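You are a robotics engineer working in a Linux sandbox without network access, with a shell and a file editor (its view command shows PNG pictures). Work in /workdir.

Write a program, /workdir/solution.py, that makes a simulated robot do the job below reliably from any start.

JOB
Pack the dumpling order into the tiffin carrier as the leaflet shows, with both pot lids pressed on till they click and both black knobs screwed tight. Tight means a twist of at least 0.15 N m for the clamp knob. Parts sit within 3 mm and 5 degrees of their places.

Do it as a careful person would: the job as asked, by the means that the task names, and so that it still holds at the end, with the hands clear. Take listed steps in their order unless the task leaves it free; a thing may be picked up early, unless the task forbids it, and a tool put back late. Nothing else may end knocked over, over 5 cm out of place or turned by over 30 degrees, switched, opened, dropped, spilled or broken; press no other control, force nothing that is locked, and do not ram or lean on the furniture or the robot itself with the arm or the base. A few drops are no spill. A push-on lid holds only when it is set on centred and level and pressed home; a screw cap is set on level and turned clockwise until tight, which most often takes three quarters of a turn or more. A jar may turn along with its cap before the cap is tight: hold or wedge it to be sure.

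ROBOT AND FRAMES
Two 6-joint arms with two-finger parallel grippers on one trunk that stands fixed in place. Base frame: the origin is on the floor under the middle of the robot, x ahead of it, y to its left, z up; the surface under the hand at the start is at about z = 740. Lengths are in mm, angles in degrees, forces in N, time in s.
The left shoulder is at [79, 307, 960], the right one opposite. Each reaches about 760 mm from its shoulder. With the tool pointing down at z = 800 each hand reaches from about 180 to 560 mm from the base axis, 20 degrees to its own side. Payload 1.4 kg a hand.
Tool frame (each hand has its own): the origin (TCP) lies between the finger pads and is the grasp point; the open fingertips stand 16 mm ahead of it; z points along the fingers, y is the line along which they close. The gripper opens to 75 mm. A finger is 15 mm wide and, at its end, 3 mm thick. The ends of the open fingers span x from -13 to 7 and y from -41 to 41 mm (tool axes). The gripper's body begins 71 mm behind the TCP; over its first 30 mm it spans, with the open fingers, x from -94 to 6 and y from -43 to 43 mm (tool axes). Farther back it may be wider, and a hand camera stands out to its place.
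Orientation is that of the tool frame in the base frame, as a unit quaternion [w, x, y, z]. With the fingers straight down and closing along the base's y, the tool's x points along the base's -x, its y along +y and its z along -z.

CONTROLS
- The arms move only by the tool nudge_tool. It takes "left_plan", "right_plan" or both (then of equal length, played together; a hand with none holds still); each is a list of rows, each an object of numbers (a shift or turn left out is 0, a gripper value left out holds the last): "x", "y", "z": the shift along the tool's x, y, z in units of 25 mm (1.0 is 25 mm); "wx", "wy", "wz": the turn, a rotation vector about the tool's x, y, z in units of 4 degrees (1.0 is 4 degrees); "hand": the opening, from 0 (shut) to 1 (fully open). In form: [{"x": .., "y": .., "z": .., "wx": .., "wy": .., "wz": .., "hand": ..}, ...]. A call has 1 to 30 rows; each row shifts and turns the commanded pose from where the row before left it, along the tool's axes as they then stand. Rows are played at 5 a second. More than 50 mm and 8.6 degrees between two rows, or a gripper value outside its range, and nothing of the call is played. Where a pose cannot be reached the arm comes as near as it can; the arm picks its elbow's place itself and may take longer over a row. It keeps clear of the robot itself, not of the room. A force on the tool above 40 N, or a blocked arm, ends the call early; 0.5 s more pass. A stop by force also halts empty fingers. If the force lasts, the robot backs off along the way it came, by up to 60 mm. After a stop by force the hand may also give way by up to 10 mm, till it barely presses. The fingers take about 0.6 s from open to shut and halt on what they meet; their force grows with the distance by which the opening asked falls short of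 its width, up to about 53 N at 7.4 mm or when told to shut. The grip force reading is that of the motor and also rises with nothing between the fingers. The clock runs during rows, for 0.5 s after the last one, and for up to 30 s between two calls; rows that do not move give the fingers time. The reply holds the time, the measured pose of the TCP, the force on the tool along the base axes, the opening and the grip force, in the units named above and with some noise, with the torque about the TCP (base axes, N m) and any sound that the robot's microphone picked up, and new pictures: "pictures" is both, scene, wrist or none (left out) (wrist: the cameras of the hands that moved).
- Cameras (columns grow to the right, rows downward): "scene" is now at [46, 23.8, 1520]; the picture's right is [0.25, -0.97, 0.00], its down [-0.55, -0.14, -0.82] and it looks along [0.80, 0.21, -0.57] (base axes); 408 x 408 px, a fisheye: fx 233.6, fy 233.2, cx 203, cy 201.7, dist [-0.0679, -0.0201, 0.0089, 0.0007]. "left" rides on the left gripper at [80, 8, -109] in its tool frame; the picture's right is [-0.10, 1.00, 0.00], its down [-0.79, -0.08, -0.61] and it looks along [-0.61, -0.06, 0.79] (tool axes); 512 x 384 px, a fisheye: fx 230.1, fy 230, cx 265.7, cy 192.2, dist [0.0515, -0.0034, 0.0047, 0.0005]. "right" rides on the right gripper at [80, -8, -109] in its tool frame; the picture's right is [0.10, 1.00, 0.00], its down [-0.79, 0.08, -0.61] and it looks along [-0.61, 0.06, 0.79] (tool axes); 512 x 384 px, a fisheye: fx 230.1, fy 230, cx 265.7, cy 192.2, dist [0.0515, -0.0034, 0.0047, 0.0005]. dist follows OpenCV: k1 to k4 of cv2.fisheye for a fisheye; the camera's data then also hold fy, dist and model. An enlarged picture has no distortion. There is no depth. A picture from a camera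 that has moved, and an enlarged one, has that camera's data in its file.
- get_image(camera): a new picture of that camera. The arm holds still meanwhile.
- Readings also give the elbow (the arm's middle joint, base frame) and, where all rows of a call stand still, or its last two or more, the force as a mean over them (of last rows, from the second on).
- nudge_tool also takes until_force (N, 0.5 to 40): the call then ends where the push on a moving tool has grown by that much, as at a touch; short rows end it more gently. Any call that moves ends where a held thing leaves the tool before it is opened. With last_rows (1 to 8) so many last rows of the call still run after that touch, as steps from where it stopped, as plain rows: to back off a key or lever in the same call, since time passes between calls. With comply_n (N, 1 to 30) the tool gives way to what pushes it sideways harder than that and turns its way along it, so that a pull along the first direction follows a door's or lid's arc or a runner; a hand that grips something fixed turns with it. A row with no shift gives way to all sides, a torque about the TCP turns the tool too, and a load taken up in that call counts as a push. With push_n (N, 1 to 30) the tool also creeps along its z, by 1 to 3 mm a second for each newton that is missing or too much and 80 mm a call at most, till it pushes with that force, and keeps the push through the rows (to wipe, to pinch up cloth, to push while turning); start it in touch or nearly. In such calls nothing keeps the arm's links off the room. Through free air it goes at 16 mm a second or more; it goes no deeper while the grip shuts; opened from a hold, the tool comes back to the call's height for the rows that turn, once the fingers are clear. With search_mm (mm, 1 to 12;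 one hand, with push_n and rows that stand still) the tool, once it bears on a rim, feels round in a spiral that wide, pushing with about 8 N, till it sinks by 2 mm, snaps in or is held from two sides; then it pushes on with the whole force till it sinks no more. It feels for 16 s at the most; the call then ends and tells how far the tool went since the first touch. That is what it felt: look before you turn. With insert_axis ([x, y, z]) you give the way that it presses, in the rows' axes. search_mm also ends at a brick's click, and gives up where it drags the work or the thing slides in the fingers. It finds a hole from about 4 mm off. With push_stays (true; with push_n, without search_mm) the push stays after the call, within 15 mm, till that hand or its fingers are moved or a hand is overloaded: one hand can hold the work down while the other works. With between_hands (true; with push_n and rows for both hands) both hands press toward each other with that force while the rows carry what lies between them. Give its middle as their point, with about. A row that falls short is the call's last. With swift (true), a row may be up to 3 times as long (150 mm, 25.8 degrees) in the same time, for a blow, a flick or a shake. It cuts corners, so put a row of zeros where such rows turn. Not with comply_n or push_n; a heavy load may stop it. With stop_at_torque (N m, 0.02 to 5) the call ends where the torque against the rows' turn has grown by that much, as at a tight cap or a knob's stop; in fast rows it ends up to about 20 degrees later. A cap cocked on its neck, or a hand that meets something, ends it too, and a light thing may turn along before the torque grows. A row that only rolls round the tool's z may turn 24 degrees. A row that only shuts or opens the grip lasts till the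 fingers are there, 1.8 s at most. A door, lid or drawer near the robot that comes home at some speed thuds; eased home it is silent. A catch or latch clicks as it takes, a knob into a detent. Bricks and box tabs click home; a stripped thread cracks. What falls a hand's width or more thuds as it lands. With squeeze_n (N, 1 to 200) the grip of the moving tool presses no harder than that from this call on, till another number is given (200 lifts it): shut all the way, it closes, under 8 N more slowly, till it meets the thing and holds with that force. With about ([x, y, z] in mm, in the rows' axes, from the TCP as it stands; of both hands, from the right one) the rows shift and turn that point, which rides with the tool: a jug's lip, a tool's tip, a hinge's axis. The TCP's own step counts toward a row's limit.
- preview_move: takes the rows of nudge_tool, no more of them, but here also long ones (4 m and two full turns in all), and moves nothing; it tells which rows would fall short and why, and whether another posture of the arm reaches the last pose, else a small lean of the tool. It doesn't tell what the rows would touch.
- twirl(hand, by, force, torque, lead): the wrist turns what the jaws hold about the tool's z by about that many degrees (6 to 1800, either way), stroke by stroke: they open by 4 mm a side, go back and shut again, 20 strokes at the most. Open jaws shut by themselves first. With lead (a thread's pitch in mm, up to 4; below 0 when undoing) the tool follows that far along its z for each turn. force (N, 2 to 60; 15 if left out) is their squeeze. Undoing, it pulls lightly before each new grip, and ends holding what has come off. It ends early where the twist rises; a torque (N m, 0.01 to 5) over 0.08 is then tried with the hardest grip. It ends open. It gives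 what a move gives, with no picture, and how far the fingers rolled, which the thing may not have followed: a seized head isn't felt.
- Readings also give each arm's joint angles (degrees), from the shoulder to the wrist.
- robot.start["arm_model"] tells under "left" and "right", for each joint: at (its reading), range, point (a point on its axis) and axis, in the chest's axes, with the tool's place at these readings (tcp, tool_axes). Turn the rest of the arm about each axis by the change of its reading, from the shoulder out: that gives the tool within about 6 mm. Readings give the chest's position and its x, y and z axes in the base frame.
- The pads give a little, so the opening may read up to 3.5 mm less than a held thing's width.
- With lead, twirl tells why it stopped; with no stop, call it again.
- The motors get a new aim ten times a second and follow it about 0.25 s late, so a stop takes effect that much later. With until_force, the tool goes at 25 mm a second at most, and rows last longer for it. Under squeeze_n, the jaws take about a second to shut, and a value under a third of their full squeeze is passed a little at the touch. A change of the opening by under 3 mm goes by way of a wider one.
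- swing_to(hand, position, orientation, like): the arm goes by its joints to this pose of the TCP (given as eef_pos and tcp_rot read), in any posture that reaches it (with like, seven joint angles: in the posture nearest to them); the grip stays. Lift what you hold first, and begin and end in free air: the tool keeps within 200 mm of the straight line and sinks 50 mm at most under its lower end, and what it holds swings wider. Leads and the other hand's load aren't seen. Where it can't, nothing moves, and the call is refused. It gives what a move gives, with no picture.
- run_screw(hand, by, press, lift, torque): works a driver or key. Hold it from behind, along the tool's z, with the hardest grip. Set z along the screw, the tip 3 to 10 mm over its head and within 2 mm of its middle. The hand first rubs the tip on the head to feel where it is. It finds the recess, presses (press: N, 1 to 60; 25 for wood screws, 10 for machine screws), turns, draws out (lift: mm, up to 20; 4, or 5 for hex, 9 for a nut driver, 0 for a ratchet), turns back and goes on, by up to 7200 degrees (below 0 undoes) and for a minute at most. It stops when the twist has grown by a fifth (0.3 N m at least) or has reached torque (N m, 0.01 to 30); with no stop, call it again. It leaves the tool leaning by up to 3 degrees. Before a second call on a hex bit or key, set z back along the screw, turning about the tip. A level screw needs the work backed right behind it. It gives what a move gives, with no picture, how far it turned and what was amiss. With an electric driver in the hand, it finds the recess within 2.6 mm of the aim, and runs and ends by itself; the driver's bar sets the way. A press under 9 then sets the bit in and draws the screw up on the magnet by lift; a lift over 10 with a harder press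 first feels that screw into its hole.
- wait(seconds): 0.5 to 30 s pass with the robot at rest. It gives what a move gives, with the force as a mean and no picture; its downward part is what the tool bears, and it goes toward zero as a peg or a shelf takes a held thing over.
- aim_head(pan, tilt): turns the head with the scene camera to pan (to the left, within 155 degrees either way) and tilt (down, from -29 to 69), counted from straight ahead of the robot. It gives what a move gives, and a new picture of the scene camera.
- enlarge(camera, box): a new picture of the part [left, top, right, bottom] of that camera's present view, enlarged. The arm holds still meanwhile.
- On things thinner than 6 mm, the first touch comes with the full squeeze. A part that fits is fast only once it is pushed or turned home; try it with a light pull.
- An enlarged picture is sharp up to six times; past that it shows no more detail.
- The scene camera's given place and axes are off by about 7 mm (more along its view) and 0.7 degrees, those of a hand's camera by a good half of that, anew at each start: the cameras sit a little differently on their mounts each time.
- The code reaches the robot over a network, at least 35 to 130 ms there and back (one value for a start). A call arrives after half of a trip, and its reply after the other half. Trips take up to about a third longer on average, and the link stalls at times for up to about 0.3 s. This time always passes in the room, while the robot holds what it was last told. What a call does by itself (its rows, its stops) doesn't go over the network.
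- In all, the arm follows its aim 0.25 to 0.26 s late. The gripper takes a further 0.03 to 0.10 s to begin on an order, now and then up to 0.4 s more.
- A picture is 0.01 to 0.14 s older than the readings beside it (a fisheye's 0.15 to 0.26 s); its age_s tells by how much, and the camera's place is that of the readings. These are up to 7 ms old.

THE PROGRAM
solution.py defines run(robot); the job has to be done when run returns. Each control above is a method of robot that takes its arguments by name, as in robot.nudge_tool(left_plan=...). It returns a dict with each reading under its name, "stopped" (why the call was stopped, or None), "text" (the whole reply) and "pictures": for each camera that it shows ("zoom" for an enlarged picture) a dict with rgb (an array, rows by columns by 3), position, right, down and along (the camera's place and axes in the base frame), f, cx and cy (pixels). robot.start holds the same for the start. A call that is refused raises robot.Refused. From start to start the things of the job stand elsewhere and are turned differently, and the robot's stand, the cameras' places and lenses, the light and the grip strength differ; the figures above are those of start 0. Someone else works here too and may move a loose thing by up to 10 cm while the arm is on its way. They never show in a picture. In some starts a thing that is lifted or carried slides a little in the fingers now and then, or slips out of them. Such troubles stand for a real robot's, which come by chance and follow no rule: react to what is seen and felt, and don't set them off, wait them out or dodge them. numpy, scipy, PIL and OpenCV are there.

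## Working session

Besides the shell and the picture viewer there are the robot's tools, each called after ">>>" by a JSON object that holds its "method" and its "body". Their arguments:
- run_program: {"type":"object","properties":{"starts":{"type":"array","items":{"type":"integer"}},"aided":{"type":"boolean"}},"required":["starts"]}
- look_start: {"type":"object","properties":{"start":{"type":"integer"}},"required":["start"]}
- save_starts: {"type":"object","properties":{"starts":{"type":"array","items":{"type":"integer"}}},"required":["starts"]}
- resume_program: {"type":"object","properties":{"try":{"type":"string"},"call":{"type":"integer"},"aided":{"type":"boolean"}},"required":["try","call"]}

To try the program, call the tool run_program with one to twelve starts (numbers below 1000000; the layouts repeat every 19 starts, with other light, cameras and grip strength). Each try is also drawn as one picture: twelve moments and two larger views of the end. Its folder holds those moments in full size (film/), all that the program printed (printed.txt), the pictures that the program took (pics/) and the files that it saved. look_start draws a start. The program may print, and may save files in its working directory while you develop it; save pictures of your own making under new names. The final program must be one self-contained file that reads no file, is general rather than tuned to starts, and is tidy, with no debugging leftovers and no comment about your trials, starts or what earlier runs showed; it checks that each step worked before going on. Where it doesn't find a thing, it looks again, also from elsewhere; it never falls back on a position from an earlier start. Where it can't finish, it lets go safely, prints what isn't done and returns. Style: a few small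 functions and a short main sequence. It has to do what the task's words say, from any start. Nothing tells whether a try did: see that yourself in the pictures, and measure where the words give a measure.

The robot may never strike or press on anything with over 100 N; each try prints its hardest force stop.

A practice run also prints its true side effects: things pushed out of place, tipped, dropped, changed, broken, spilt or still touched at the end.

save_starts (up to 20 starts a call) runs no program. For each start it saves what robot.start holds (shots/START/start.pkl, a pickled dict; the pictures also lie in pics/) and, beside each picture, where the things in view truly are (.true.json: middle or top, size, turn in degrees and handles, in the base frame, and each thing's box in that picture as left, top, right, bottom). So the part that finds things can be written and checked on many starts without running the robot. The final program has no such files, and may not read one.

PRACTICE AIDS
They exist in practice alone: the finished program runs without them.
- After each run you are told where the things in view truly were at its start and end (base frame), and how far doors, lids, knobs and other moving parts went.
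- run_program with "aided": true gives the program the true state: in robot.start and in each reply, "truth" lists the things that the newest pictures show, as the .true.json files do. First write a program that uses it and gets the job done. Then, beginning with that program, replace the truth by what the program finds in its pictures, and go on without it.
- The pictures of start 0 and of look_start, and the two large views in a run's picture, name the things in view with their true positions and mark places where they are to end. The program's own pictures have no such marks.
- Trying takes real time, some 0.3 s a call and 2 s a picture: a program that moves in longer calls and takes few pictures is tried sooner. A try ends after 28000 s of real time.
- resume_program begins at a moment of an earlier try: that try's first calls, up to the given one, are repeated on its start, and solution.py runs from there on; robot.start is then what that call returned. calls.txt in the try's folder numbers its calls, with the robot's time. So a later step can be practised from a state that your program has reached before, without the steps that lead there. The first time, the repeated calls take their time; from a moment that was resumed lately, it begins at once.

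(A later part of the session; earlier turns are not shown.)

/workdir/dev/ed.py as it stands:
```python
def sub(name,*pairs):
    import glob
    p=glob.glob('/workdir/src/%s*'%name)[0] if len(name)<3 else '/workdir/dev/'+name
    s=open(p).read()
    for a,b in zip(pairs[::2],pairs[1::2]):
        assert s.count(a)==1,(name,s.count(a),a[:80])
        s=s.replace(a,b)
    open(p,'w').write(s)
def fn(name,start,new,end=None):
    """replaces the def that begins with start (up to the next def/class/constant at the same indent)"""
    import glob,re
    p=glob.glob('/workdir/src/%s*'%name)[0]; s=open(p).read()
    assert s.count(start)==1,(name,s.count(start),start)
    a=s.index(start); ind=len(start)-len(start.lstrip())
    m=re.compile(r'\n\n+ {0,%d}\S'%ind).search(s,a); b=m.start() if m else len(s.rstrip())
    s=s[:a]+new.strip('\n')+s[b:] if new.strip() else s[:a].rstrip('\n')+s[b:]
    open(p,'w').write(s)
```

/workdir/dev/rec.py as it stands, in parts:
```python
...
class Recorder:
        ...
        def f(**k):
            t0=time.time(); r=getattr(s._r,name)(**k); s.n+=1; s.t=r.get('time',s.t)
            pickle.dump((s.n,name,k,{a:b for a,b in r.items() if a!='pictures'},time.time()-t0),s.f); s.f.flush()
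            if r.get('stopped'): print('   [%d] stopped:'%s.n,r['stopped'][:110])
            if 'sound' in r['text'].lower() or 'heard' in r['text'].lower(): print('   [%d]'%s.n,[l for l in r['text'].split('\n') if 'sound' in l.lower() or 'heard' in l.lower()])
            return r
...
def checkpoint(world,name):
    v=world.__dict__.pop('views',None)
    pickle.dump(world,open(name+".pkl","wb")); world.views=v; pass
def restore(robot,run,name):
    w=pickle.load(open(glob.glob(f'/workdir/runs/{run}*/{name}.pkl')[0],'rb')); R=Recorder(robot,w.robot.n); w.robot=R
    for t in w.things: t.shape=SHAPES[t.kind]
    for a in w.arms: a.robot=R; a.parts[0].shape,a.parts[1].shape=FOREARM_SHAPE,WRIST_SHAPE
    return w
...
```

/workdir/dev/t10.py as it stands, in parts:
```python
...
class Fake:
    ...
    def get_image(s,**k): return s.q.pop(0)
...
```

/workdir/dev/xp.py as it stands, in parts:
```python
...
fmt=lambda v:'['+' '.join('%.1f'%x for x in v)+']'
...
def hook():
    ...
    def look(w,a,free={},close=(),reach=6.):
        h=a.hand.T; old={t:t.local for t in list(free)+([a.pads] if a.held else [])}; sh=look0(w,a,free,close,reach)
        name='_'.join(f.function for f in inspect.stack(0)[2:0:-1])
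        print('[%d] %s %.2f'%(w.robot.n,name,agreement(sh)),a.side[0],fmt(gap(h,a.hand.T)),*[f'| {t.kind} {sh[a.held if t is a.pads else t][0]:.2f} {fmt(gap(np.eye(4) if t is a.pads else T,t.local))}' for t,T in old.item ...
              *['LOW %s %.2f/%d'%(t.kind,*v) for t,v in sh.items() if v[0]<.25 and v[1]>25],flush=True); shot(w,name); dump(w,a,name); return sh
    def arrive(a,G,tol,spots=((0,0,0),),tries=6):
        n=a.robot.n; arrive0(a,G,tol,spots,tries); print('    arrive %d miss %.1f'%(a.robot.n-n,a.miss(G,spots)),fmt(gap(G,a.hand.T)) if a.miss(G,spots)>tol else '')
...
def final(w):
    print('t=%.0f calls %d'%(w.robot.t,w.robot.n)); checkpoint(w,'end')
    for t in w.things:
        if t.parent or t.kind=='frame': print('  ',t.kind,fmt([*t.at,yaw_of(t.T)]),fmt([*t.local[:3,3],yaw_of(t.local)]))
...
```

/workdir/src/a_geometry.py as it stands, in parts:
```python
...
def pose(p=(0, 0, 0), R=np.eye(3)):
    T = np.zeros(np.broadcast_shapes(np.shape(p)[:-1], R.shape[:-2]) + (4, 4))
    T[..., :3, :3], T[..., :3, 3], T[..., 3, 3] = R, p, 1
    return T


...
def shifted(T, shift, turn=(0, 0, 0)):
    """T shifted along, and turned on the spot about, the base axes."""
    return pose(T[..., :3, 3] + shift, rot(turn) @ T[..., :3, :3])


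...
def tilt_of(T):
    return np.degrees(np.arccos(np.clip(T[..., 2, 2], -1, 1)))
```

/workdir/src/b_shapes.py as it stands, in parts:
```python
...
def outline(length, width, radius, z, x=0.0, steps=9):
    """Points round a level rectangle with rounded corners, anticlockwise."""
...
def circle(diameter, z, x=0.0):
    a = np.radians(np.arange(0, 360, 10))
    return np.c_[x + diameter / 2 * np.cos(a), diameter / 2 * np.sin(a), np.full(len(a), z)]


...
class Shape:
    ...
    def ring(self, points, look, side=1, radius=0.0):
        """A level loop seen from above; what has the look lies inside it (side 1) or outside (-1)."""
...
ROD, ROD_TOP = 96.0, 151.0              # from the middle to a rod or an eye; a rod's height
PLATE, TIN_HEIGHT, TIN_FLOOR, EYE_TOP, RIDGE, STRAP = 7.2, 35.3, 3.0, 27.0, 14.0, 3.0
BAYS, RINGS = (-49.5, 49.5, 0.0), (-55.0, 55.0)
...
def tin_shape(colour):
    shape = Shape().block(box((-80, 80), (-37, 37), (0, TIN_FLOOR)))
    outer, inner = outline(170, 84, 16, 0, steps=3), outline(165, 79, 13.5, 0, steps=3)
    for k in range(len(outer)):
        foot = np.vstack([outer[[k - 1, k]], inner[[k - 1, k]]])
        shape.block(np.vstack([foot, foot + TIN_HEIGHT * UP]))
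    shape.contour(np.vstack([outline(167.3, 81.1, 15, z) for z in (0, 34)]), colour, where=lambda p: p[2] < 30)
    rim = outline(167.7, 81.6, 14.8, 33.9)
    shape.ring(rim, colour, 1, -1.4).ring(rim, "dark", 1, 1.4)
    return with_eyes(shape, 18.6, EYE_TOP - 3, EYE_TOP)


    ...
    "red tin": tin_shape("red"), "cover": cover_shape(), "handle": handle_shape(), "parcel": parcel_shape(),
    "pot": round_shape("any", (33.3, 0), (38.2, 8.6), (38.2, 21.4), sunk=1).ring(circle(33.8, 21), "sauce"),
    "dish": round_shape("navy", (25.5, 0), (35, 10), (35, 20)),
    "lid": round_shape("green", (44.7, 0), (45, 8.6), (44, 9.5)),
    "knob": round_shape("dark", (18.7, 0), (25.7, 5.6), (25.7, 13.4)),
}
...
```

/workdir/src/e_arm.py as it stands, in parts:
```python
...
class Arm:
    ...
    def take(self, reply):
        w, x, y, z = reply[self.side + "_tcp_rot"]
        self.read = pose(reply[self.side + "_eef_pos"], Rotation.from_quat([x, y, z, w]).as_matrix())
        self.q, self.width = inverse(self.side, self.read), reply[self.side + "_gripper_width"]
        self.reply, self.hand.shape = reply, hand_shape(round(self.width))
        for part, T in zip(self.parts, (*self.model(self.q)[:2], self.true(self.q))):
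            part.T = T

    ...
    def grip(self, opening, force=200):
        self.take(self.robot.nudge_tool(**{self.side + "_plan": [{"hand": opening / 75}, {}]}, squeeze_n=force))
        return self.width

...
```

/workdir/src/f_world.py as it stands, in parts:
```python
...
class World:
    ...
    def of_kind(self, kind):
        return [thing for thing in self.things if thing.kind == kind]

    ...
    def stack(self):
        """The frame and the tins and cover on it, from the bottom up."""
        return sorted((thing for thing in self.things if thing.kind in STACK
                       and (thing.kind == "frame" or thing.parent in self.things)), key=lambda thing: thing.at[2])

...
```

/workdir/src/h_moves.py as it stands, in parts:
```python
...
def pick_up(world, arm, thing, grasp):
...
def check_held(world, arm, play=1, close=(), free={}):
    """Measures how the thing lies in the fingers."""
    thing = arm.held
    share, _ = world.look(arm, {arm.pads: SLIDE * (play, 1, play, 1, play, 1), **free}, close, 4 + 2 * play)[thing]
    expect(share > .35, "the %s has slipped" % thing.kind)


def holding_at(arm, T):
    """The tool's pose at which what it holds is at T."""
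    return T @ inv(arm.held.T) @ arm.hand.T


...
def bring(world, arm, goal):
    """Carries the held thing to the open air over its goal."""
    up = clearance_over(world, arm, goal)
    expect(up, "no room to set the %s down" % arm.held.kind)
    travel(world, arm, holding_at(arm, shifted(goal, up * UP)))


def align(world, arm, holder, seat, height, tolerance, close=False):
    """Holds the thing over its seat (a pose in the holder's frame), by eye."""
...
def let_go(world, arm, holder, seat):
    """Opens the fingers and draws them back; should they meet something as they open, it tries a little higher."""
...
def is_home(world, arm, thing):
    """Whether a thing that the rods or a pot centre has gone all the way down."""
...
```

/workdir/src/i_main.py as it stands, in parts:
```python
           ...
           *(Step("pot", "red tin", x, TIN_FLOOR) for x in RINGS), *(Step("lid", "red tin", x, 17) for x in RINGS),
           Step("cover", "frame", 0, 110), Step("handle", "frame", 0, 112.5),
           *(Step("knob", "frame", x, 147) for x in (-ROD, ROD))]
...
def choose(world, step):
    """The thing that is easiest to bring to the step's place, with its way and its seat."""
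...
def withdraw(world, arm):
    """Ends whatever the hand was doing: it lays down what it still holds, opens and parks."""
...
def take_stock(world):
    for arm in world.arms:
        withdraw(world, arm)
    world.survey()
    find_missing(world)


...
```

View /workdir/runs/021_start7/film.png

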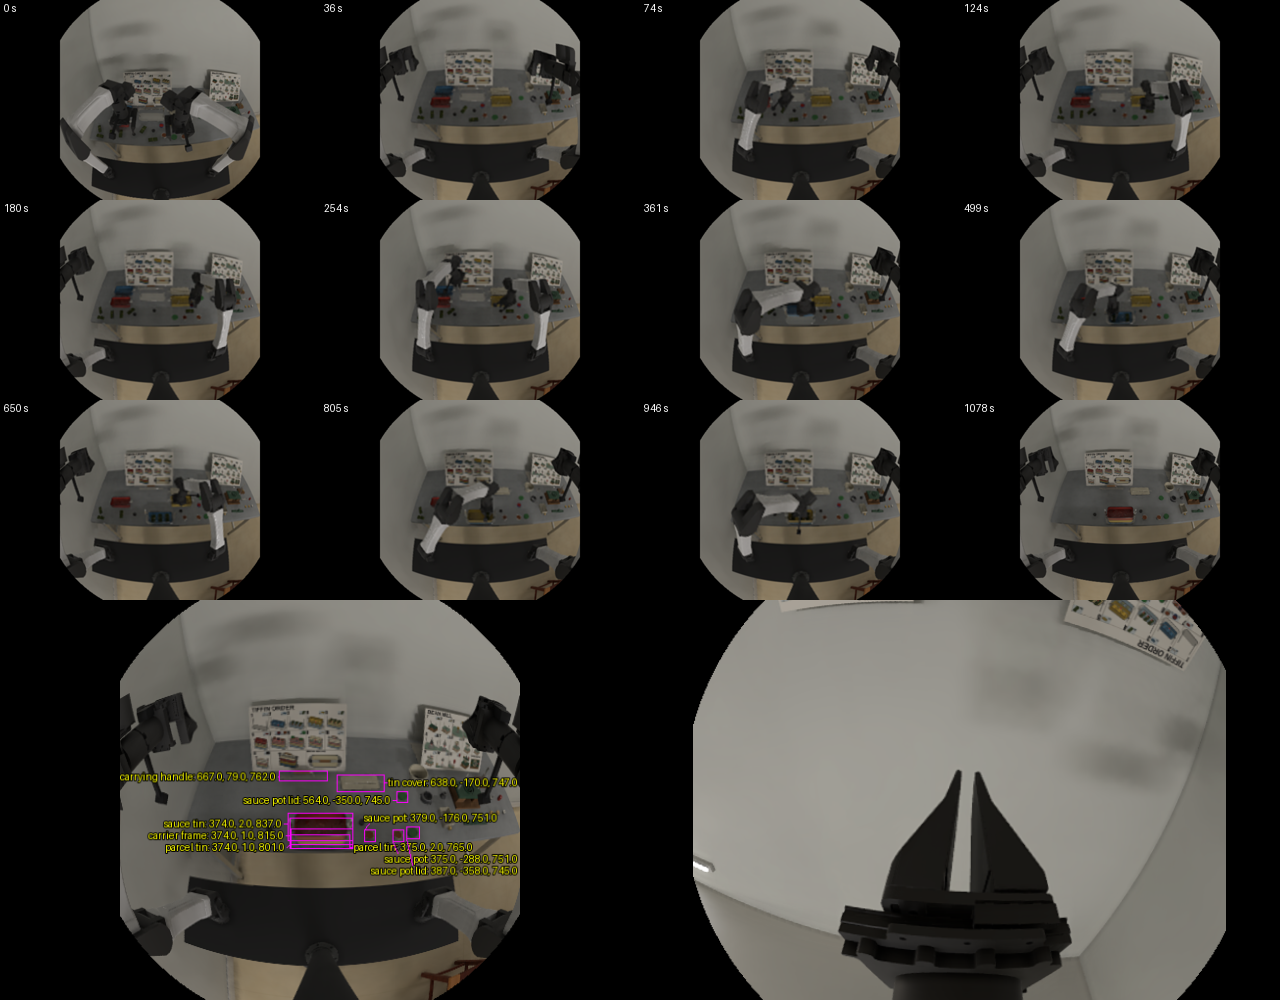

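```bash
cd /workdir; sed -n '/== step 9/,$p' runs/021_start7/log.txt | head -60; grep -n "== step 1 " -A28 runs/021_start10/log.txt | head -60
```

```text
== step 9 dish 0
-- pick dish [479.2 -309.9 740.0 135.0] right cost 0.0 tilt 0 [0.0 0.0 25.0]
[609] reach_for_see 0.93 r [-1.0 3.0 0.5 -0.6 0.1 -0.1] | dish 0.85 [-0.7 1.0 0.0 -0.0 -0.0 -0.0]
    arrive 4 miss 1.4 
[614] reach_for_see 0.94 r [-0.2 -0.4 -0.1 -0.1 -0.1 -0.0] | dish 0.93 [0.2 0.1 0.0 -0.0 0.0 -0.0]
    arrive 1 miss 1.3 
[619] pick_up_check_held 0.92 r [-0.2 0.6 -0.2 0.0 0.0 0.0] | pads 0.86 [-1.4 -0.0 1.9 -0.0 -0.5 -0.0]
   width 33.9
   [620] stopped: stopped in row 24 (right hand): the held thing left the tool; the commanded pose is now the measured one
   [620] ['heard: thud']
Setback: stopped in row 24 (right hand): the held thing left the tool; the commanded pose is now the measured one
[634] survey 18 {'dish': 1}
[636] take_stock_find_missing 0.73 l [-1.4 2.2 2.0 0.1 0.2 0.0]
== step 9 dish 0
Setback: no dish can be brought
[650] survey 19 {}
== step 9 dish 0
Setback: no dish can be brought
[660] survey 19 {}
== step 9 dish 0
Setback: no dish can be brought
t=1069 calls 660
   blue tin [367.3 1.8 747.2 90.0] [0.0 0.0 7.2 0.0]
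   yellow tin [367.3 1.8 782.5 90.0] [0.0 0.0 42.5 0.0]
   red tin [367.3 1.8 817.8 -90.0] [0.0 0.0 77.8 180.0]
   parcel [368.0 49.5 750.2 -1.4] [47.8 -0.6 3.0 -91.4]
   parcel [365.3 52.3 785.6 -0.7] [50.5 2.0 3.1 -90.6]
   parcel [366.5 2.6 750.2 -179.7] [0.8 0.8 3.0 90.3]
   parcel [366.1 -47.5 785.5 -1.1] [-49.2 1.1 3.0 -91.1]
   parcel [367.7 1.8 785.5 -2.3] [0.1 -0.4 3.0 -92.3]
   parcel [365.5 -48.4 750.2 -0.3] [-50.2 1.8 3.0 -90.3]
   frame [367.3 1.8 740.0 90.0] [367.3 1.8 740.0 90.0]
100:== step 1 parcel -49.5
101--- pick parcel [433.7 -176.9 740.0 33.3] right cost 0.2 tilt 10 [1.9 0.0 24.5]
102-[212] reach_for_see 0.75 r [1.2 -0.1 0.2 0.2 -0.3 -0.1] | parcel 0.89 [0.1 -0.0 -0.0 -0.0 0.0 -0.2]
103-    arrive 2 miss 1.0 
104-[215] reach_for_see 0.74 r [-0.1 0.6 0.6 -0.1 0.1 -0.0] | parcel 0.92 [-0.1 0.3 -0.0 -0.0 0.0 -0.3]
105-    arrive 1 miss 0.8 
106-[220] pick_up_check_held 0.76 r [-0.7 0.8 -0.9 0.1 0.1 0.3] | pads 0.98 [0.4 -0.2 -3.9 0.0 2.4 0.2]
107-   width 22.4
108-[222] align_check_held 0.78 r [0.7 -0.5 -0.8 -0.1 -0.4 -0.2] | pads 0.96 [1.6 -0.5 -5.1 0.1 2.4 0.2]
109-    arrive 6 miss 0.5 
110-[229] align_check_held 0.76 r [0.6 -0.3 0.5 -0.0 -0.3 -0.1] | pads 0.62 [2.1 -0.6 -4.8 0.1 3.2 0.3]
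111-[233] set_down_see 0.76 r [-1.4 2.2 0.1 0.0 0.1 0.3] | parcel 0.61 [0.7 -2.4 0.0 -0.0 -0.0 -1.8]
112--- lies parcel [-48.8 -2.4 3.0 -91.8] world [416.0 -47.8 750.2 -1.7]
113-Setback: the parcel is not in its place
114-[246] survey 19 {}
115:== step 1 parcel -49.5
116--- pick parcel [415.7 -48.1 750.2 -2.1] right cost 0.2 tilt 10 [1.9 0.0 24.5]
117-[248] reach_for_see 0.74 r [0.5 -2.8 -0.4 0.0 -0.1 -0.3] | parcel 0.57 [-0.1 -2.2 -0.0 0.0 0.0 0.3]
118-    arrive 1 miss 0.6 
119-[250] reach_for_see 0.73 r [0.7 0.2 0.1 0.0 -0.0 -0.0] | parcel 0.54 [0.3 -0.3 -0.0 0.0 0.0 0.3]
120-    arrive 2 miss 3.2 [-3.2 0.2 0.3 0.2 0.6 -0.1]
121-[256] pick_up_check_held 0.74 r [-0.7 0.5 -0.1 -0.1 0.1 0.2] | pads 0.98 [-2.1 -0.5 -5.0 0.0 1.1 0.1]
122-   width 22.1
123-[258] align_check_held 0.77 r [1.0 -0.1 0.6 0.0 -0.0 -0.3] | pads 1.00 [-2.1 -0.5 -5.3 0.0 1.3 0.2]
124-    arrive 4 miss 0.6 
125-[263] align_check_held 0.72 r [0.5 0.2 -0.1 -0.0 -0.1 -0.1] | pads 0.47 [-1.6 -0.2 -4.5 0.0 1.7 0.3]
126-    arrive 6 miss 1.7 [0.8 -0.9 1.6 0.3 -0.3 -0.2]
127-[270] align_check_held 0.75 r [-0.2 0.1 0.2 -0.1 0.0 0.2] | pads 0.95 [-5.0 -0.3 -3.5 0.0 2.9 0.6]
128-    arrive 1 miss 0.9 
129-[272] align_check_held 0.76 r [-0.0 -0.0 -0.2 0.1 -0.1 -0.1] | pads 0.84 [-5.6 -0.3 -3.4 -0.0 3.2 0.9]
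130-[276] set_down_see 0.76 r [-1.4 1.8 -0.6 -0.1 0.1 0.3] | parcel 0.73 [-0.1 1.0 0.0 0.0 -0.0 -0.5]
131--- lies parcel [-49.6 1.0 3.0 -90.5] world [412.7 -48.5 750.2 -0.5]
132-== step 2 parcel 49.5
133--- pick parcel [480.1 339.0 740.0 -1.0] left cost 0.5 tilt 0 [14.0 0.0 23.5]
134-[279] reach_for_see 0.77 l [0.2 0.0 -0.2 -0.1 -0.1 -0.2] | parcel 0.88 [-0.6 -0.5 -0.0 0.0 0.0 -0.4]
135-    arrive 4 miss 0.8 
136-[284] reach_for_see 0.75 l [-0.2 -0.1 0.5 0.0 0.0 -0.0] | parcel 0.81 [-0.0 0.0 -0.0 0.0 0.0 -0.0]
137-[288] pick_up_check_held 0.77 l [-0.2 0.3 -0.4 -0.0 -0.0 0.0] | pads 0.98 [-3.8 -0.1 -0.2 -0.0 4.4 0.2]
138-   width 22.4
139-Setback: no room to set the parcel down
140-[291] withdraw_check_held 0.76 l [0.2 0.2 -0.1 0.0 -0.1 0.0] | pads 0.90 [-3.7 -0.2 -0.4 0.0 4.3 0.3]
141-[293] set_down_check_held 0.86 l [-0.3 -1.1 0.8 0.0 0.2 0.1] | pads 0.94 [-3.4 -0.3 -0.7 0.0 4.5 0.5]
142-    arrive 3 miss 1.4 
143-[300] set_down_see 0.87 l [-0.1 0.8 0.2 0.0 -0.1 0.1] | parcel 0.86 [-1.2 1.0 0.0 0.0 -0.0 -0.3]
```

```bash
cd /workdir; grep -c "left the tool" runs/0*/log.txt runs/0*/printed.txt | grep -v ":0"; cp -r src src_bak2; cd dev; cat > /tmp/e1.py <<'E'
import sys; sys.path.insert(0,'/workdir/dev')
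from ed import *
sub('b',"7.2, 35.3, 3.0, 27.0, 14.0, 3.0","7.0, 36.0, 3.0, 27.6, 14.0, 3.0",
"for z in (0, 34)]), colour","for z in (0, 34.6)]), colour","outline(167.7, 81.6, 14.8, 33.9)","outline(167.7, 81.6, 14.8, 34.6)",
'(33.3, 0), (38.2, 8.6), (38.2, 21.4), sunk=1).ring(circle(33.8, 21), "sauce")','(33.3, 0), (38.2, 9), (38.2, 22), sunk=1).ring(circle(33.8, 21.6), "sauce")',
'(44.7, 0), (45, 8.6), (44, 9.5)','(44.7, 0), (45, 9), (44, 10)','(18.7, 0), (25.7, 5.6), (25.7, 13.4)','(18.7, 0), (25.7, 6), (25.7, 14)')
sub('i','Step("cover", "frame", 0, 110), Step("handle", "frame", 0, 112.5)','Step("cover", "frame", 0, 115), Step("handle", "frame", 0, 129)','x, 147)','x, 132)')
E
python3 /tmp/e1.py
cat >> xp.py <<'E'
def truth(r,*names):
    for t in r.get('truth') or []:
        if any(n in t['name'] for n in names): print('      T',t['name'],t['centre'],'size',t['size'],'yaw',t['yaw'],'tilt',t.get('tilt'),t.get('foot_top_z'))
def tsnap(w,a,*names): truth(w.robot.get_image(camera=a.side),*names)
def state(a,tag,holder=None):
    r=a.reply; t=a.held
    print('   ',tag,'[%d]'%a.robot.n,'hand',fmt(a.hand.at),'F',r[a.side+'_wrist_force'],'M',r[a.side+'_torque'],'w',a.width,*([fmt((inv(holder.T)@t.T)[:3,3]),'tilt %.1f'%tilt_of(t.T)] if t and holder else []))
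E
cat > exp.py <<'E'
hook()
import traceback
def attempt(w,f,*a):
    try: f(*a); return True
    except (Setback,w.robot.Refused) as e:
        print('Setback',e)
    except Exception: print('!',traceback.format_exc()[-600:])
    try: take_stock(w)
    except Exception: print('!',traceback.format_exc()[-600:])
def lid(w,step,held):
    checkpoint(w,'lid_%d'%w.robot.n)
    thing,way,seat=choose(w,step); tin=w.of_kind('red tin')[0]; a=way.arm
    pot=min(w.of_kind('pot'),key=lambda p:norm(p.at-(tin.T@seat)[:3,3])); seat[:2,3]=pot.local[:2,3]
    pick_up(w,a,thing,way.grasp); bring(w,a,tin.T@seat); align(w,a,tin,seat,14,.8,close=True); tsnap(w,a,'lid','pot','sauce tin')
    checkpoint(w,'lidover_%d'%w.robot.n)
    for h in (8,5,2,-1):
        go(a,holding_at(a,shifted(tin.T@seat,h*UP)),3); check_held(w,a); state(a,'lid h%d'%h,tin); tsnap(w,a,'lid')
    if held:
        for n in (10,20,30):
            a.take(w.robot.nudge_tool(**{a.side+'_plan':[{}]*8},push_n=n)); state(a,'push %d'%n,tin); print(a.reply['text'][-400:]); tsnap(w,a,'lid')
            if 'click' in a.reply['text']: break
        a.target,a.command=a.q,a.read
    let_go(w,a,tin,seat); print(is_home(w,a,thing)); tsnap(w,a,'lid','pot')
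    if not held:
        a.grip(0); R=a.hand.T[:3,:3]; top=pose(thing.at+(10+16)*UP,R)
        a.arrive(shifted(top,10*UP),1); w.look(a); a.arrive(shifted(top,6*UP),1)
        checkpoint(w,'lidpress_%d'%w.robot.n)
        for n in (10,20,30):
            a.take(w.robot.nudge_tool(**{a.side+'_plan':[{}]*8},push_n=n)); state(a,'push %d'%n,tin); print(a.reply['text'][-400:]); tsnap(w,a,'lid')
            if 'click' in a.reply['text']: break
        a.target,a.command=a.q,a.read
        go(a,shifted(top,70*UP),9); print(is_home(w,a,thing)); tsnap(w,a,'lid','pot')
def knob(w,step):
    checkpoint(w,'knob_%d'%w.robot.n)
    thing,way,seat=choose(w,step); fr=w.of_kind('frame')[0]; a=way.arm
    pick_up(w,a,thing,way.grasp); bring(w,a,fr.T@seat); align(w,a,fr,seat,24,.8,close=True); tsnap(w,a,'knob','frame')
    checkpoint(w,'knobover_%d'%w.robot.n)
    for h in (17,13,9,5,1):
        go(a,holding_at(a,shifted(fr.T@seat,h*UP)),3); check_held(w,a,close=[(thing.at,80)]); state(a,'knob h%d'%h,fr); tsnap(w,a,'knob')
        if (inv(fr.T)@thing.T)[2,3]>132+h+4: break
    checkpoint(w,'knobon_%d'%w.robot.n)
    for k in range(3):
        a.take(w.robot.twirl(hand=a.side,by=360,force=15,torque=.2,lead=1.5)); print(a.reply['text']); tsnap(w,a,'knob','frame')
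    a.target,a.command=a.q,a.read
    let_go(w,a,fr,seat); print(is_home(w,a,thing)); tsnap(w,a,'knob','frame')
def experiment(robot):
    w=restore(robot,'021_start7','s9_606')
    for t,z in zip(w.stack()[1:],(7,43,79)): t.local[2,3]=z
    for k in (10,11,9):
        attempt(w,pack,w,LEAFLET[k]); tsnap(w,w.busy,'pot','dish','sauce tin')
    attempt(w,lid,w,LEAFLET[12],True)
    attempt(w,lid,w,LEAFLET[13],False)
    for k in (14,15):
        attempt(w,pack,w,LEAFLET[k]); tsnap(w,w.busy,'cover','handle','frame')
    for k in (16,17): attempt(w,knob,w,LEAFLET[k])
    for a in w.arms: withdraw(w,a)
    final(w)
E
python3 -c "
from load import *
w=pickle.load(open('/workdir/runs/021_start7/s9_606.pkl','rb'))
" 2>&1 | tail -1; cat d1.py; ls /workdir/runs/021_start7/*.look | wc -l
```

```text
runs/019_start2/log.txt:2
runs/021_start7/log.txt:2
runs/019_start2/printed.txt:1
runs/021_start7/printed.txt:1
from load import *
def ld(run,name):
    w=pickle.load(open(glob.glob(f'/workdir/runs/{run}*/{name}.pkl')[0],'rb')); return w
def why(w,arm,thing,T,tool,opening,hold):
    s=thing.T; thing.T=T; poses=backed(T@tool,np.arange(0,120,8.)); q=arm.joints(poses)
    r=(arm.room(poses).min(),clearance(w,arm,q,opening,thing).round(1)); thing.T=s; return r
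if __name__=='__main__':
  for run in ('019_start10','019_start2'):
    w=ld(run,'end'); t=[t for t in w.of_kind('parcel') if t.parent][0]; print(run,fmt(t.local[:3,3]),yaw_of(t.local))
    G=grasps('parcel')
    for a in w.arms:
        c=G.cost+strain(a,t.T@G.pick)
        for g in np.argsort(c)[:4]:
            print(a.side,'%.1f'%c[g],fmt(G.hold[g][:3,3]),'%.0f'%(180-tilt_of(G.hold[g])),*why(w,a,t,t.T,G.pick[g],G.opening[g],G.hold[g]))
141
```

>>> {"method": "resume_program", "body": {"try": "021_start7", "call": 606, "aided": true}}

```text
start 7: the program ran to its end; ended at 1696 s after 443 calls; force stops 1, the hardest at 40 N; side effects: tiffin knob1 on the floor; tiffin parcel5 broken; picture: runs/022_start7/film.png
truly, at the start (base frame, mm): carrier frame middle [574.0, 64.0, 815.0], turned -92.0 degrees; parcel tin middle [636.0, 317.0, 758.0], turned -91.0 degrees; steamed leaf parcel middle [439.0, 509.0, 748.0], turned 24.0 degrees; steamed leaf parcel middle [369.0, 487.0, 748.0], turned 84.0 degrees; steamed leaf parcel middle [405.0, 384.0, 748.0], turned 10.0 degrees; parcel tin middle [526.0, -165.0, 758.0], turned -89.0 degrees; steamed leaf parcel middle [411.0, 302.0, 748.0], turned 5.0 degrees; steamed leaf parcel middle [369.0, 50.0, 748.0], turned 98.0 degrees; steamed leaf parcel middle [455.0, 125.0, 748.0], turned 151.0 degrees; sauce tin middle [515.0, 325.0, 758.0], turned -90.0 degrees; sauce pot middle [379.0, -176.0, 751.0], turned -47.0 degrees; sauce pot middle [399.0, -32.0, 751.0], turned 27.0 degrees; chilli dish middle [485.0, -15.0, 750.0], turned -149.0 degrees; tin cover middle [638.0, -170.0, 747.0], turned -88.0 degrees; carrying handle middle [667.0, 79.0, 762.0], turned -90.0 degrees; sauce pot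 lid middle [387.0, -106.0, 745.0], turned 91.0 degrees
truly, at the end (base frame, mm): carrier frame middle [485.0, -5.0, 782.0], turned -97.0 degrees; parcel tin middle [439.0, 1.0, 782.0], turned -97.0 degrees; parcel tin middle [486.0, -4.0, 786.0], turned -98.0 degrees; sauce tin middle [555.0, -14.0, 782.0], turned 83.0 degrees; tin cover middle [638.0, -170.0, 747.0], turned -88.0 degrees; carrying handle middle [684.0, 78.0, 762.0], turned -90.0 degrees; clamp knob middle [351.0, 100.0, 747.0], turned 19.0 degrees
Setback the cover is not where it was
Setback the fingers missed the handle
t=1696 calls 1049
```

```bash
cd /workdir; cut -c1-230 runs/022_start7/log.txt | grep -v "arrive" | head -150
```

```text
== step 10 pot -55.0
-- pick pot [372.7 -176.1 740.0 -0.5] right cost 0.0 tilt 0 [0.0 0.0 25.0]
[609] reach_for_see 0.77 r [-0.0 0.0 0.9 0.2 0.0 -0.4] | pot 0.99 [-1.4 0.3 0.0 -0.0 0.0 0.0]
[612] reach_for_see 0.76 r [-0.7 0.9 0.1 -0.0 -0.1 0.3] | pot 0.97 [0.1 -0.1 0.0 0.0 0.0 -0.0] LOW cover 0.22/36
[618] pick_up_check_held 0.75 r [0.3 0.4 -0.1 -0.0 0.2 0.0] | pads 0.93 [-3.8 -0.0 0.6 0.0 1.0 0.0] LOW cover 0.23/48
   width 36.8
[620] align_check_held 0.66 r [1.3 0.5 1.7 -0.2 0.2 -0.3] | pads 0.94 [-1.9 -0.3 4.3 0.2 0.9 -0.0]
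[624] align_check_held 0.78 r [-0.7 -0.5 -0.7 0.2 -0.2 0.0] | pads 0.99 [-2.2 -0.2 4.6 0.2 1.0 0.0] LOW cover 0.10/49
[628] set_down_see 0.71 r [0.0 -0.2 -0.6 -0.1 -0.1 0.0] | pot 0.98 [1.3 0.5 0.0 -0.0 0.0 -0.0] LOW cover 0.24/163
-- lies pot [-53.7 0.5 3.0 45.0] world [367.1 55.5 822.0 -44.8]
      T sauce tin [374.0, 2.0, 837.0] size [210.0, 84.0, 36.0] yaw 90.0 tilt 0 [819.0, 855.0]
      T sauce pot [375.0, 56.0, 834.0] size [38.0, 38.0, 22.0] yaw -94.0 tilt 0 [823.0, 845.0]
      T sauce pot [375.0, -288.0, 751.0] size [38.0, 38.0, 22.0] yaw 28.0 tilt 0 [740.0, 762.0]
      T chilli dish [486.0, -310.0, 750.0] size [35.0, 35.0, 20.0] yaw -14.0 tilt 0 [740.0, 760.0]
      T sauce pot lid [387.0, -358.0, 745.0] size [45.0, 45.0, 10.0] yaw 90.0 tilt 0 [740.0, 750.0]
== step 11 pot 55.0
-- pick pot [367.9 -287.9 740.0 0.0] right cost 0.0 tilt 0 [0.0 0.0 25.0]
[631] reach_for_see 0.80 r [-1.2 1.0 0.9 -0.0 -0.1 0.2] | pot 0.96 [-0.3 -0.0 0.0 -0.0 0.0 -0.0]
[634] reach_for_see 0.76 r [0.1 -0.4 0.1 -0.1 -0.0 0.0] | pot 0.95 [-0.1 -0.0 0.0 -0.0 0.0 0.0]
[638] pick_up_check_held 0.79 r [-0.3 0.4 0.2 0.1 -0.1 0.1] | pads 0.88 [-1.9 0.1 0.4 0.1 1.4 0.0]
   width 36.8
[640] align_check_held 0.74 r [1.4 -0.7 -0.2 0.5 0.1 -0.3] | pads 0.90 [-1.3 0.2 -0.5 0.1 2.1 0.0] LOW yellow tin 0.19/48
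[644] align_check_held 0.69 r [-0.0 -0.1 0.9 -0.1 0.1 0.0] | pads 0.98 [-0.9 0.2 -1.3 0.1 1.6 -0.0] LOW blue tin 0.25/46 LOW yellow tin 0.24/50
[649] align_check_held 0.70 r [-0.0 -0.1 -0.2 0.2 -0.0 0.0] | pads 0.98 [-0.6 0.3 -1.9 0.1 1.3 -0.0] LOW yellow tin 0.21/48
[653] set_down_see 0.73 r [-1.0 1.1 -0.9 0.1 0.0 0.2] | pot 0.99 [0.1 -0.1 0.0 -0.0 -0.0 0.0] LOW blue tin 0.24/41 LOW yellow tin 0.17/46
-- lies pot [55.1 -0.1 3.0 165.0] world [366.7 -53.6 822.0 75.0]
      T sauce tin [374.0, 2.0, 837.0] size [210.0, 84.0, 36.0] yaw 90.0 tilt 0 [819.0, 855.0]
      T sauce pot [375.0, 56.0, 834.0] size [38.0, 38.0, 22.0] yaw -94.0 tilt 0 [823.0, 845.0]
      T sauce pot [374.0, -54.0, 834.0] size [38.0, 38.0, 22.0] yaw 103.0 tilt 0 [823.0, 845.0]
      T chilli dish [486.0, -310.0, 750.0] size [35.0, 35.0, 20.0] yaw -14.0 tilt 0 [740.0, 760.0]
      T sauce pot lid [387.0, -358.0, 745.0] size [45.0, 45.0, 10.0] yaw 90.0 tilt 0 [740.0, 750.0]
== step 9 dish 0
-- pick dish [480.0 -309.8 740.0 135.0] right cost 0.0 tilt 0 [0.0 0.0 25.0]
[657] reach_for_see 0.94 r [-0.2 2.3 -0.0 -1.1 0.8 -0.1] | dish 0.93 [-0.6 0.5 0.0 0.0 0.0 -0.0]
[660] reach_for_see 0.93 r [-0.1 0.2 -0.2 0.0 0.0 -0.1] | dish 0.88 [-0.1 -0.0 0.0 -0.0 -0.0 -0.0]
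[665] pick_up_check_held 0.93 r [-0.5 -0.4 0.6 0.0 -0.1 -0.1] | pads 0.91 [0.6 -0.0 -0.1 -0.0 -0.9 -0.0]
   width 33.6
[668] align_check_held 0.71 r [0.0 0.7 0.3 0.1 0.1 -0.2] | pads 0.61 [0.5 -0.1 -0.4 0.0 -0.8 -0.0]
[673] align_check_held 0.78 r [0.2 -0.6 -0.4 0.1 -0.2 0.1] | pads 0.53 [-2.5 0.1 -2.1 -0.0 -1.8 -0.0]
[678] align_check_held 0.73 r [0.5 -0.2 0.5 0.2 -0.1 -0.1] | pads 0.59 [-2.4 0.2 -2.2 -0.0 -2.3 -0.0]
[682] set_down_see 0.69 r [-0.0 -0.1 -0.3 -0.3 0.0 -0.2] | dish 0.41 [-1.9 -0.6 0.0 -0.0 -0.0 -0.0]
-- lies dish [-1.9 -0.6 3.0 90.0] world [366.1 3.2 822.0 0.1]
      T sauce tin [374.0, 2.0, 837.0] size [210.0, 84.0, 36.0] yaw 90.0 tilt 0 [819.0, 855.0]
      T sauce pot [375.0, 56.0, 834.0] size [38.0, 38.0, 22.0] yaw -94.0 tilt 0 [823.0, 845.0]
      T sauce pot [374.0, -54.0, 834.0] size [38.0, 38.0, 22.0] yaw 103.0 tilt 0 [823.0, 845.0]
      T chilli dish [374.0, 2.0, 833.0] size [35.0, 35.0, 20.0] yaw -148.0 tilt 0 [823.0, 843.0]
      T sauce pot lid [387.0, -358.0, 745.0] size [45.0, 45.0, 10.0] yaw 90.0 tilt 0 [740.0, 750.0]
-- pick lid [378.7 -359.2 740.0 -0.0] right cost 0.0 tilt 0 [0.0 0.0 18.0]
[685] reach_for_see 0.97 r [-2.7 -0.0 -0.5 -0.1 -1.1 0.0] | lid 1.00 [-0.9 0.1 0.0 -0.0 0.0 0.0]
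[688] reach_for_see 0.99 r [-0.2 0.3 0.6 0.0 -0.1 0.0] | lid 0.98 [-0.1 0.0 -0.0 -0.0 0.0 0.0]
[692] pick_up_check_held 0.86 r [-0.5 -0.4 0.1 0.0 0.0 -0.0] | pads 1.00 [-1.1 -0.0 -0.7 0.1 0.0 -0.0]
   width 44.2
[695] align_check_held 0.69 r [1.3 -1.9 -0.4 0.2 -0.1 0.1] | pads 0.85 [-3.1 0.2 2.1 0.1 2.4 -0.0]
[704] align_check_held 0.70 r [-0.7 0.8 -0.1 0.1 -0.1 -0.2] | pads 0.75 [-2.2 0.4 -0.7 0.1 3.5 -0.0] LOW dish 0.19/70
[712] align_check_held 0.67 r [0.2 0.2 0.1 -0.0 0.1 0.0] | pads 0.70 [-2.0 0.4 -1.1 0.1 4.0 -0.0] LOW dish 0.15/68
      T sauce tin [374.0, 2.0, 837.0] size [210.0, 84.0, 36.0] yaw 90.0 tilt 0 [819.0, 855.0]
      T sauce pot [375.0, 56.0, 834.0] size [38.0, 38.0, 22.0] yaw -94.0 tilt 0 [823.0, 845.0]
      T sauce pot [374.0, -54.0, 834.0] size [38.0, 38.0, 22.0] yaw 103.0 tilt 0 [823.0, 845.0]
      T sauce pot lid [374.0, 56.0, 855.0] size [45.0, 45.0, 10.0] yaw -29.0 tilt 0 [850.0, 861.0]
[715] lid_check_held 0.68 r [-0.4 0.0 0.7 -0.1 0.2 -0.0] | pads 0.52 [-2.0 -0.3 -0.8 0.2 4.2 -0.0] LOW cover 0.25/146
    lid h8 [715] hand [365.6 57.2 860.5] F [-0.7, -0.3, 1.3] M [0.03, 0.02, 0.0] w 44.2 [-53.4 -0.4 24.4] tilt 0.5
      T sauce pot lid [374.0, 55.0, 849.0] size [45.0, 45.0, 10.0] yaw -29.0 tilt 1 [843.0, 854.0]
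   [717] ['heard: snap']
[718] lid_check_held 0.68 r [-0.2 0.1 0.0 -0.0 0.0 0.2] | pads 0.59 [-2.1 -0.5 -0.8 0.3 4.3 -0.0]
    lid h5 [718] hand [366.2 57.8 856.3] F [0.6, 0.1, -0.8] M [-0.01, 0.0, 0.02] w 44.2 [-53.8 0.3 20.2] tilt 0.2
      T sauce pot lid [375.0, 56.0, 844.0] size [45.0, 45.0, 10.0] yaw -29.0 tilt 1 [839.0, 850.0]
[721] lid_check_held 0.67 r [-0.1 0.0 0.2 -0.0 -0.2 -0.0] | pads 0.61 [-2.1 -0.5 -0.9 0.3 4.6 -0.0]
    lid h2 [721] hand [366.5 58.3 855.9] F [0.6, 0.9, 2.6] M [0.02, 0.04, 0.0] w 44.2 [-54.3 0.7 20.0] tilt 0.5
      T sauce pot lid [376.0, 56.0, 844.0] size [45.0, 45.0, 10.0] yaw -29.0 tilt 1 [839.0, 849.0]
[724] lid_check_held 0.68 r [-0.1 -0.2 0.0 0.1 0.1 -0.1] | pads 0.62 [-2.2 -0.6 -0.8 0.3 4.8 -0.0]
    lid h-1 [724] hand [366.2 58.4 855.9] F [0.1, -0.6, 2.0] M [0.01, 0.01, 0.01] w 44.2 [-54.4 0.6 19.9] tilt 0.8
      T sauce pot lid [376.0, 56.0, 844.0] size [45.0, 45.0, 10.0] yaw -29.0 tilt 1 [839.0, 849.0]
    push 10 [726] hand [366.0 58.4 855.5] F [0.9, -0.3, 7.3] M [-0.09, 0.11, 0.0] w 44.2 [-54.6 0.5 19.5] tilt 1.4
[1.09, 0.45, 7.34]
right_torque: [-0.09, 0.11, 0.0]
right_gripper_width: 44.2
right_gripper_force: 25.0
right_joint angles: [43.2, 49.0, 0.0, 63.0, 70.6, 91.4, 105.4]
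right_elbow: [220.0, -150.0, 1133.2]
right joints allow a turn about the tool's z of: [10.0, -70.0]
chest position: [-0.1, 0.0, 959.9]
chest axes: [[1.0, 0.0, 0.0001], [0.0, 1.0, 0.0], [-0.0001, 0.0, 1.0]]
head pan, tilt: [0.1, 54.9]
      T sauce pot lid [375.0, 56.0, 844.0] size [45.0, 45.0, 10.0] yaw -29.0 tilt 1 [838.0, 849.0]
    push 20 [728] hand [366.8 58.3 853.5] F [0.2, -1.2, 15.6] M [-0.23, 0.09, -0.02] w 44.2 [-54.8 1.6 17.4] tilt 2.8
 13.82]
right_torque: [-0.23, 0.09, -0.02]
right_gripper_width: 44.2
right_gripper_force: 24.3
right_joint angles: [43.1, 47.7, 0.0, 65.9, 67.7, 91.2, 105.2]
right_elbow: [217.0, -153.0, 1138.0]
right joints allow a turn about the tool's z of: [10.0, -230.0]
chest position: [-0.2, -0.1, 959.9]
chest axes: [[1.0, 0.0, 0.0002], [0.0, 1.0, 0.0001], [-0.0002, -0.0001, 1.0]]
head pan, tilt: [0.1, 54.9]
      T sauce pot lid [376.0, 57.0, 844.0] size [45.0, 45.0, 10.0] yaw -29.0 tilt 1 [838.0, 849.0]
    push 30 [730] hand [366.1 60.2 851.5] F [-2.6, -5.8, 24.6] M [-0.2, 0.07, -0.07] w 44.2 [-57.1 0.8 15.4] tilt 3.9
, 22.52]
right_torque: [-0.2, 0.07, -0.07]
right_gripper_width: 44.2
right_gripper_force: 25.5
right_joint angles: [43.0, 47.1, 0.0, 67.7, 65.6, 90.2, 105.0]
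right_elbow: [216.1, -155.2, 1140.0]
right joints allow a turn about the tool's z of: [10.0, -230.0]
chest position: [-0.3, -0.2, 959.9]
chest axes: [[1.0, 0.0, 0.0004], [0.0, 1.0, 0.0002], [-0.0004, -0.0002, 1.0]]
head pan, tilt: [0.1, 54.9]
      T sauce pot lid [376.0, 59.0, 843.0] size [45.0, 45.0, 10.0] yaw -29.0 tilt 0 [838.0, 849.0]
   [732] stopped: stopped in row 1 (right hand): the force on the tool passed its limit at 40 N (the readings are from after the
[736] ih2_is_home 0.66 r [-0.7 0.5 0.9 -0.4 -0.1 -0.2] | lid 0.80 [0.6 1.9 1.6 -6.0 6.6 0.0] LOW dish 0.00/74
-- home lid False
False
      T sauce pot [375.0, 58.0, 834.0] size [38.0, 38.0, 22.0] yaw -93.0 tilt 0 [823.0, 845.0]
      T sauce pot [375.0, -53.0, 834.0] size [38.0, 38.0, 22.0] yaw 105.0 tilt 0 [823.0, 845.0]
      T sauce pot lid [375.0, 58.0, 844.0] size [45.0, 45.0, 10.0] yaw -29.0 tilt 0 [839.0, 849.0]
-- pick lid [557.3 -349.6 740.0 -0.4] right cost 0.0 tilt 0 [0.0 0.0 18.0]
[740] reach_for_see 0.86 r [-2.4 0.1 -0.6 -0.2 0.1 0.2] | lid 0.99 [-1.1 -1.0 -0.0 0.0 -0.0 0.0]
[744] reach_for_see 0.84 r [-0.2 0.2 0.1 0.0 0.0 0.1] | lid 0.96 [-0.1 0.2 0.0 -0.0 -0.0 0.0]
[750] pick_up_check_held 0.77 r [0.2 0.2 -0.8 -0.1 0.1 -0.1] | pads 0.98 [-1.5 0.1 -0.6 0.0 0.4 0.0]
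   width 43.8
[752] align_check_held 0.70 r [0.9 1.2 -3.0 0.2 -0.3 -0.2] | pads 0.88 [-1.6 0.2 -0.6 0.0 1.1 0.0]
[759] align_check_held 0.65 r [1.0 -1.6 2.4 0.1 0.2 0.0] | pads 0.83 [-1.2 0.4 -1.4 0.1 0.1 0.0] LOW lid 0.14/167
[765] align_check_held 0.67 r [-0.2 0.3 0.3 -0.0 0.3 0.2] | pads 0.76 [-0.9 0.3 -1.6 0.1 -0.4 0.0] LOW lid 0.17/159
      T sauce tin [375.0, 2.0, 837.0] size [210.0, 84.0, 36.0] yaw 90.0 tilt 0 [819.0, 855.0]
      T sauce pot [375.0, 58.0, 834.0] size [38.0, 38.0, 22.0] yaw -93.0 tilt 0 [823.0, 845.0]
      T sauce pot [375.0, -53.0, 834.0] size [38.0, 38.0, 22.0] yaw 105.0 tilt 0 [823.0, 845.0]
      T sauce pot lid [375.0, 58.0, 844.0] size [45.0, 45.0, 10.0] yaw -29.0 tilt 0 [839.0, 849.0]
[768] lid_check_held 0.66 r [0.0 0.3 -0.6 -0.2 -0.1 -0.0] | pads 0.76 [-1.5 0.3 -0.7 0.1 -1.1 0.0] LOW yellow tin 0.20/45 LOW lid 0.12/82
    lid h8 [768] hand [368.1 -54.0 859.3] F [-0.2, -0.1, -0.1] M [0.01, 0.02, 0.0] w 43.8 [54.1 0.3 22.9] tilt 0.3
      T sauce pot lid [375.0, 58.0, 844.0] size [45.0, 45.0, 10.0] yaw -29.0 tilt 0 [839.0, 849.0]
[771] lid_check_held 0.66 r [-0.1 0.4 -0.4 0.2 -0.1 -0.1] | pads 0.74 [-1.8 0.3 -0.2 0.1 -1.5 0.0] LOW yellow tin 0.21/48 LOW lid 0.15/82
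    lid h5 [771] hand [368.4 -54.0 858.3] F [-1.3, -0.3, 0.3] M [0.0, 0.01, 0.01] w 43.8 [53.5 0.6 21.5] tilt 0.7
      T sauce pot lid [375.0, 58.0, 844.0] size [45.0, 45.0, 10.0] yaw -29.0 tilt 0 [839.0, 849.0]
[774] lid_check_held 0.65 r [-0.2 0.1 0.1 0.0 0.0 0.0] | pads 0.75 [-2.7 0.3 0.9 0.1 -1.9 0.0] LOW lid 0.12/82
    lid h2 [774] hand [368.4 -53.6 857.6] F [0.1, -0.1, -0.3] M [0.02, 0.0, 0.0] w 43.8 [52.4 0.6 19.6] tilt 0.5
      T sauce pot lid [375.0, 58.0, 844.0] size [45.0, 45.0, 10.0] yaw -29.0 tilt 0 [839.0, 849.0]
[777] lid_check_held 0.64 r [0.2 -0.3 0.2 -0.1 0.1 -0.1] | pads 0.70 [-2.8 0.5 1.3 0.1 -2.2 0.0] LOW yellow tin 0.17/48 LOW lid 0.05/82
    lid h-1 [777] hand [368.6 -55.0 855.1] F [0.1, -1.1, 1.2] M [0.03, -0.03, -0.03] w 43.8 [53.5 0.6 16.7] tilt 0.5
      T sauce pot lid [375.0, 57.0, 844.0] size [45.0, 45.0, 10.0] yaw -29.0 tilt 0 [839.0, 849.0]
[783] ih2_is_home 0.65 r [0.8 0.1 -1.9 -0.0 -0.2 0.1] | lid 0.67 [1.0 1.2 2.0 -0.7 0.7 -0.0] LOW dish 0.05/83 LOW lid 0.21/152
-- home lid True
True
      T sauce pot [375.0, 58.0, 834.0] size [38.0, 38.0, 22.0] yaw -93.0 tilt 0 [823.0, 845.0]
      T sauce pot [376.0, -54.0, 834.0] size [38.0, 38.0, 22.0] yaw 105.0 tilt 0 [823.0, 845.0]
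      T sauce pot lid [375.0, 58.0, 844.0] size [45.0, 45.0, 10.0] yaw -29.0 tilt 0 [839.0, 849.0]
[789] attempt_lid 0.71 r [-0.3 -0.1 1.4 0.1 0.2 0.1] LOW yellow tin 0.17/43
   [791] ['heard: snap']
    push 10 [791] hand [368.5 -53.0 862.8] F [0.8, 1.4, 8.5] M [0.03, 0.03, 0.03] w 0.0
3]
right_gripper_width: 0.0
```

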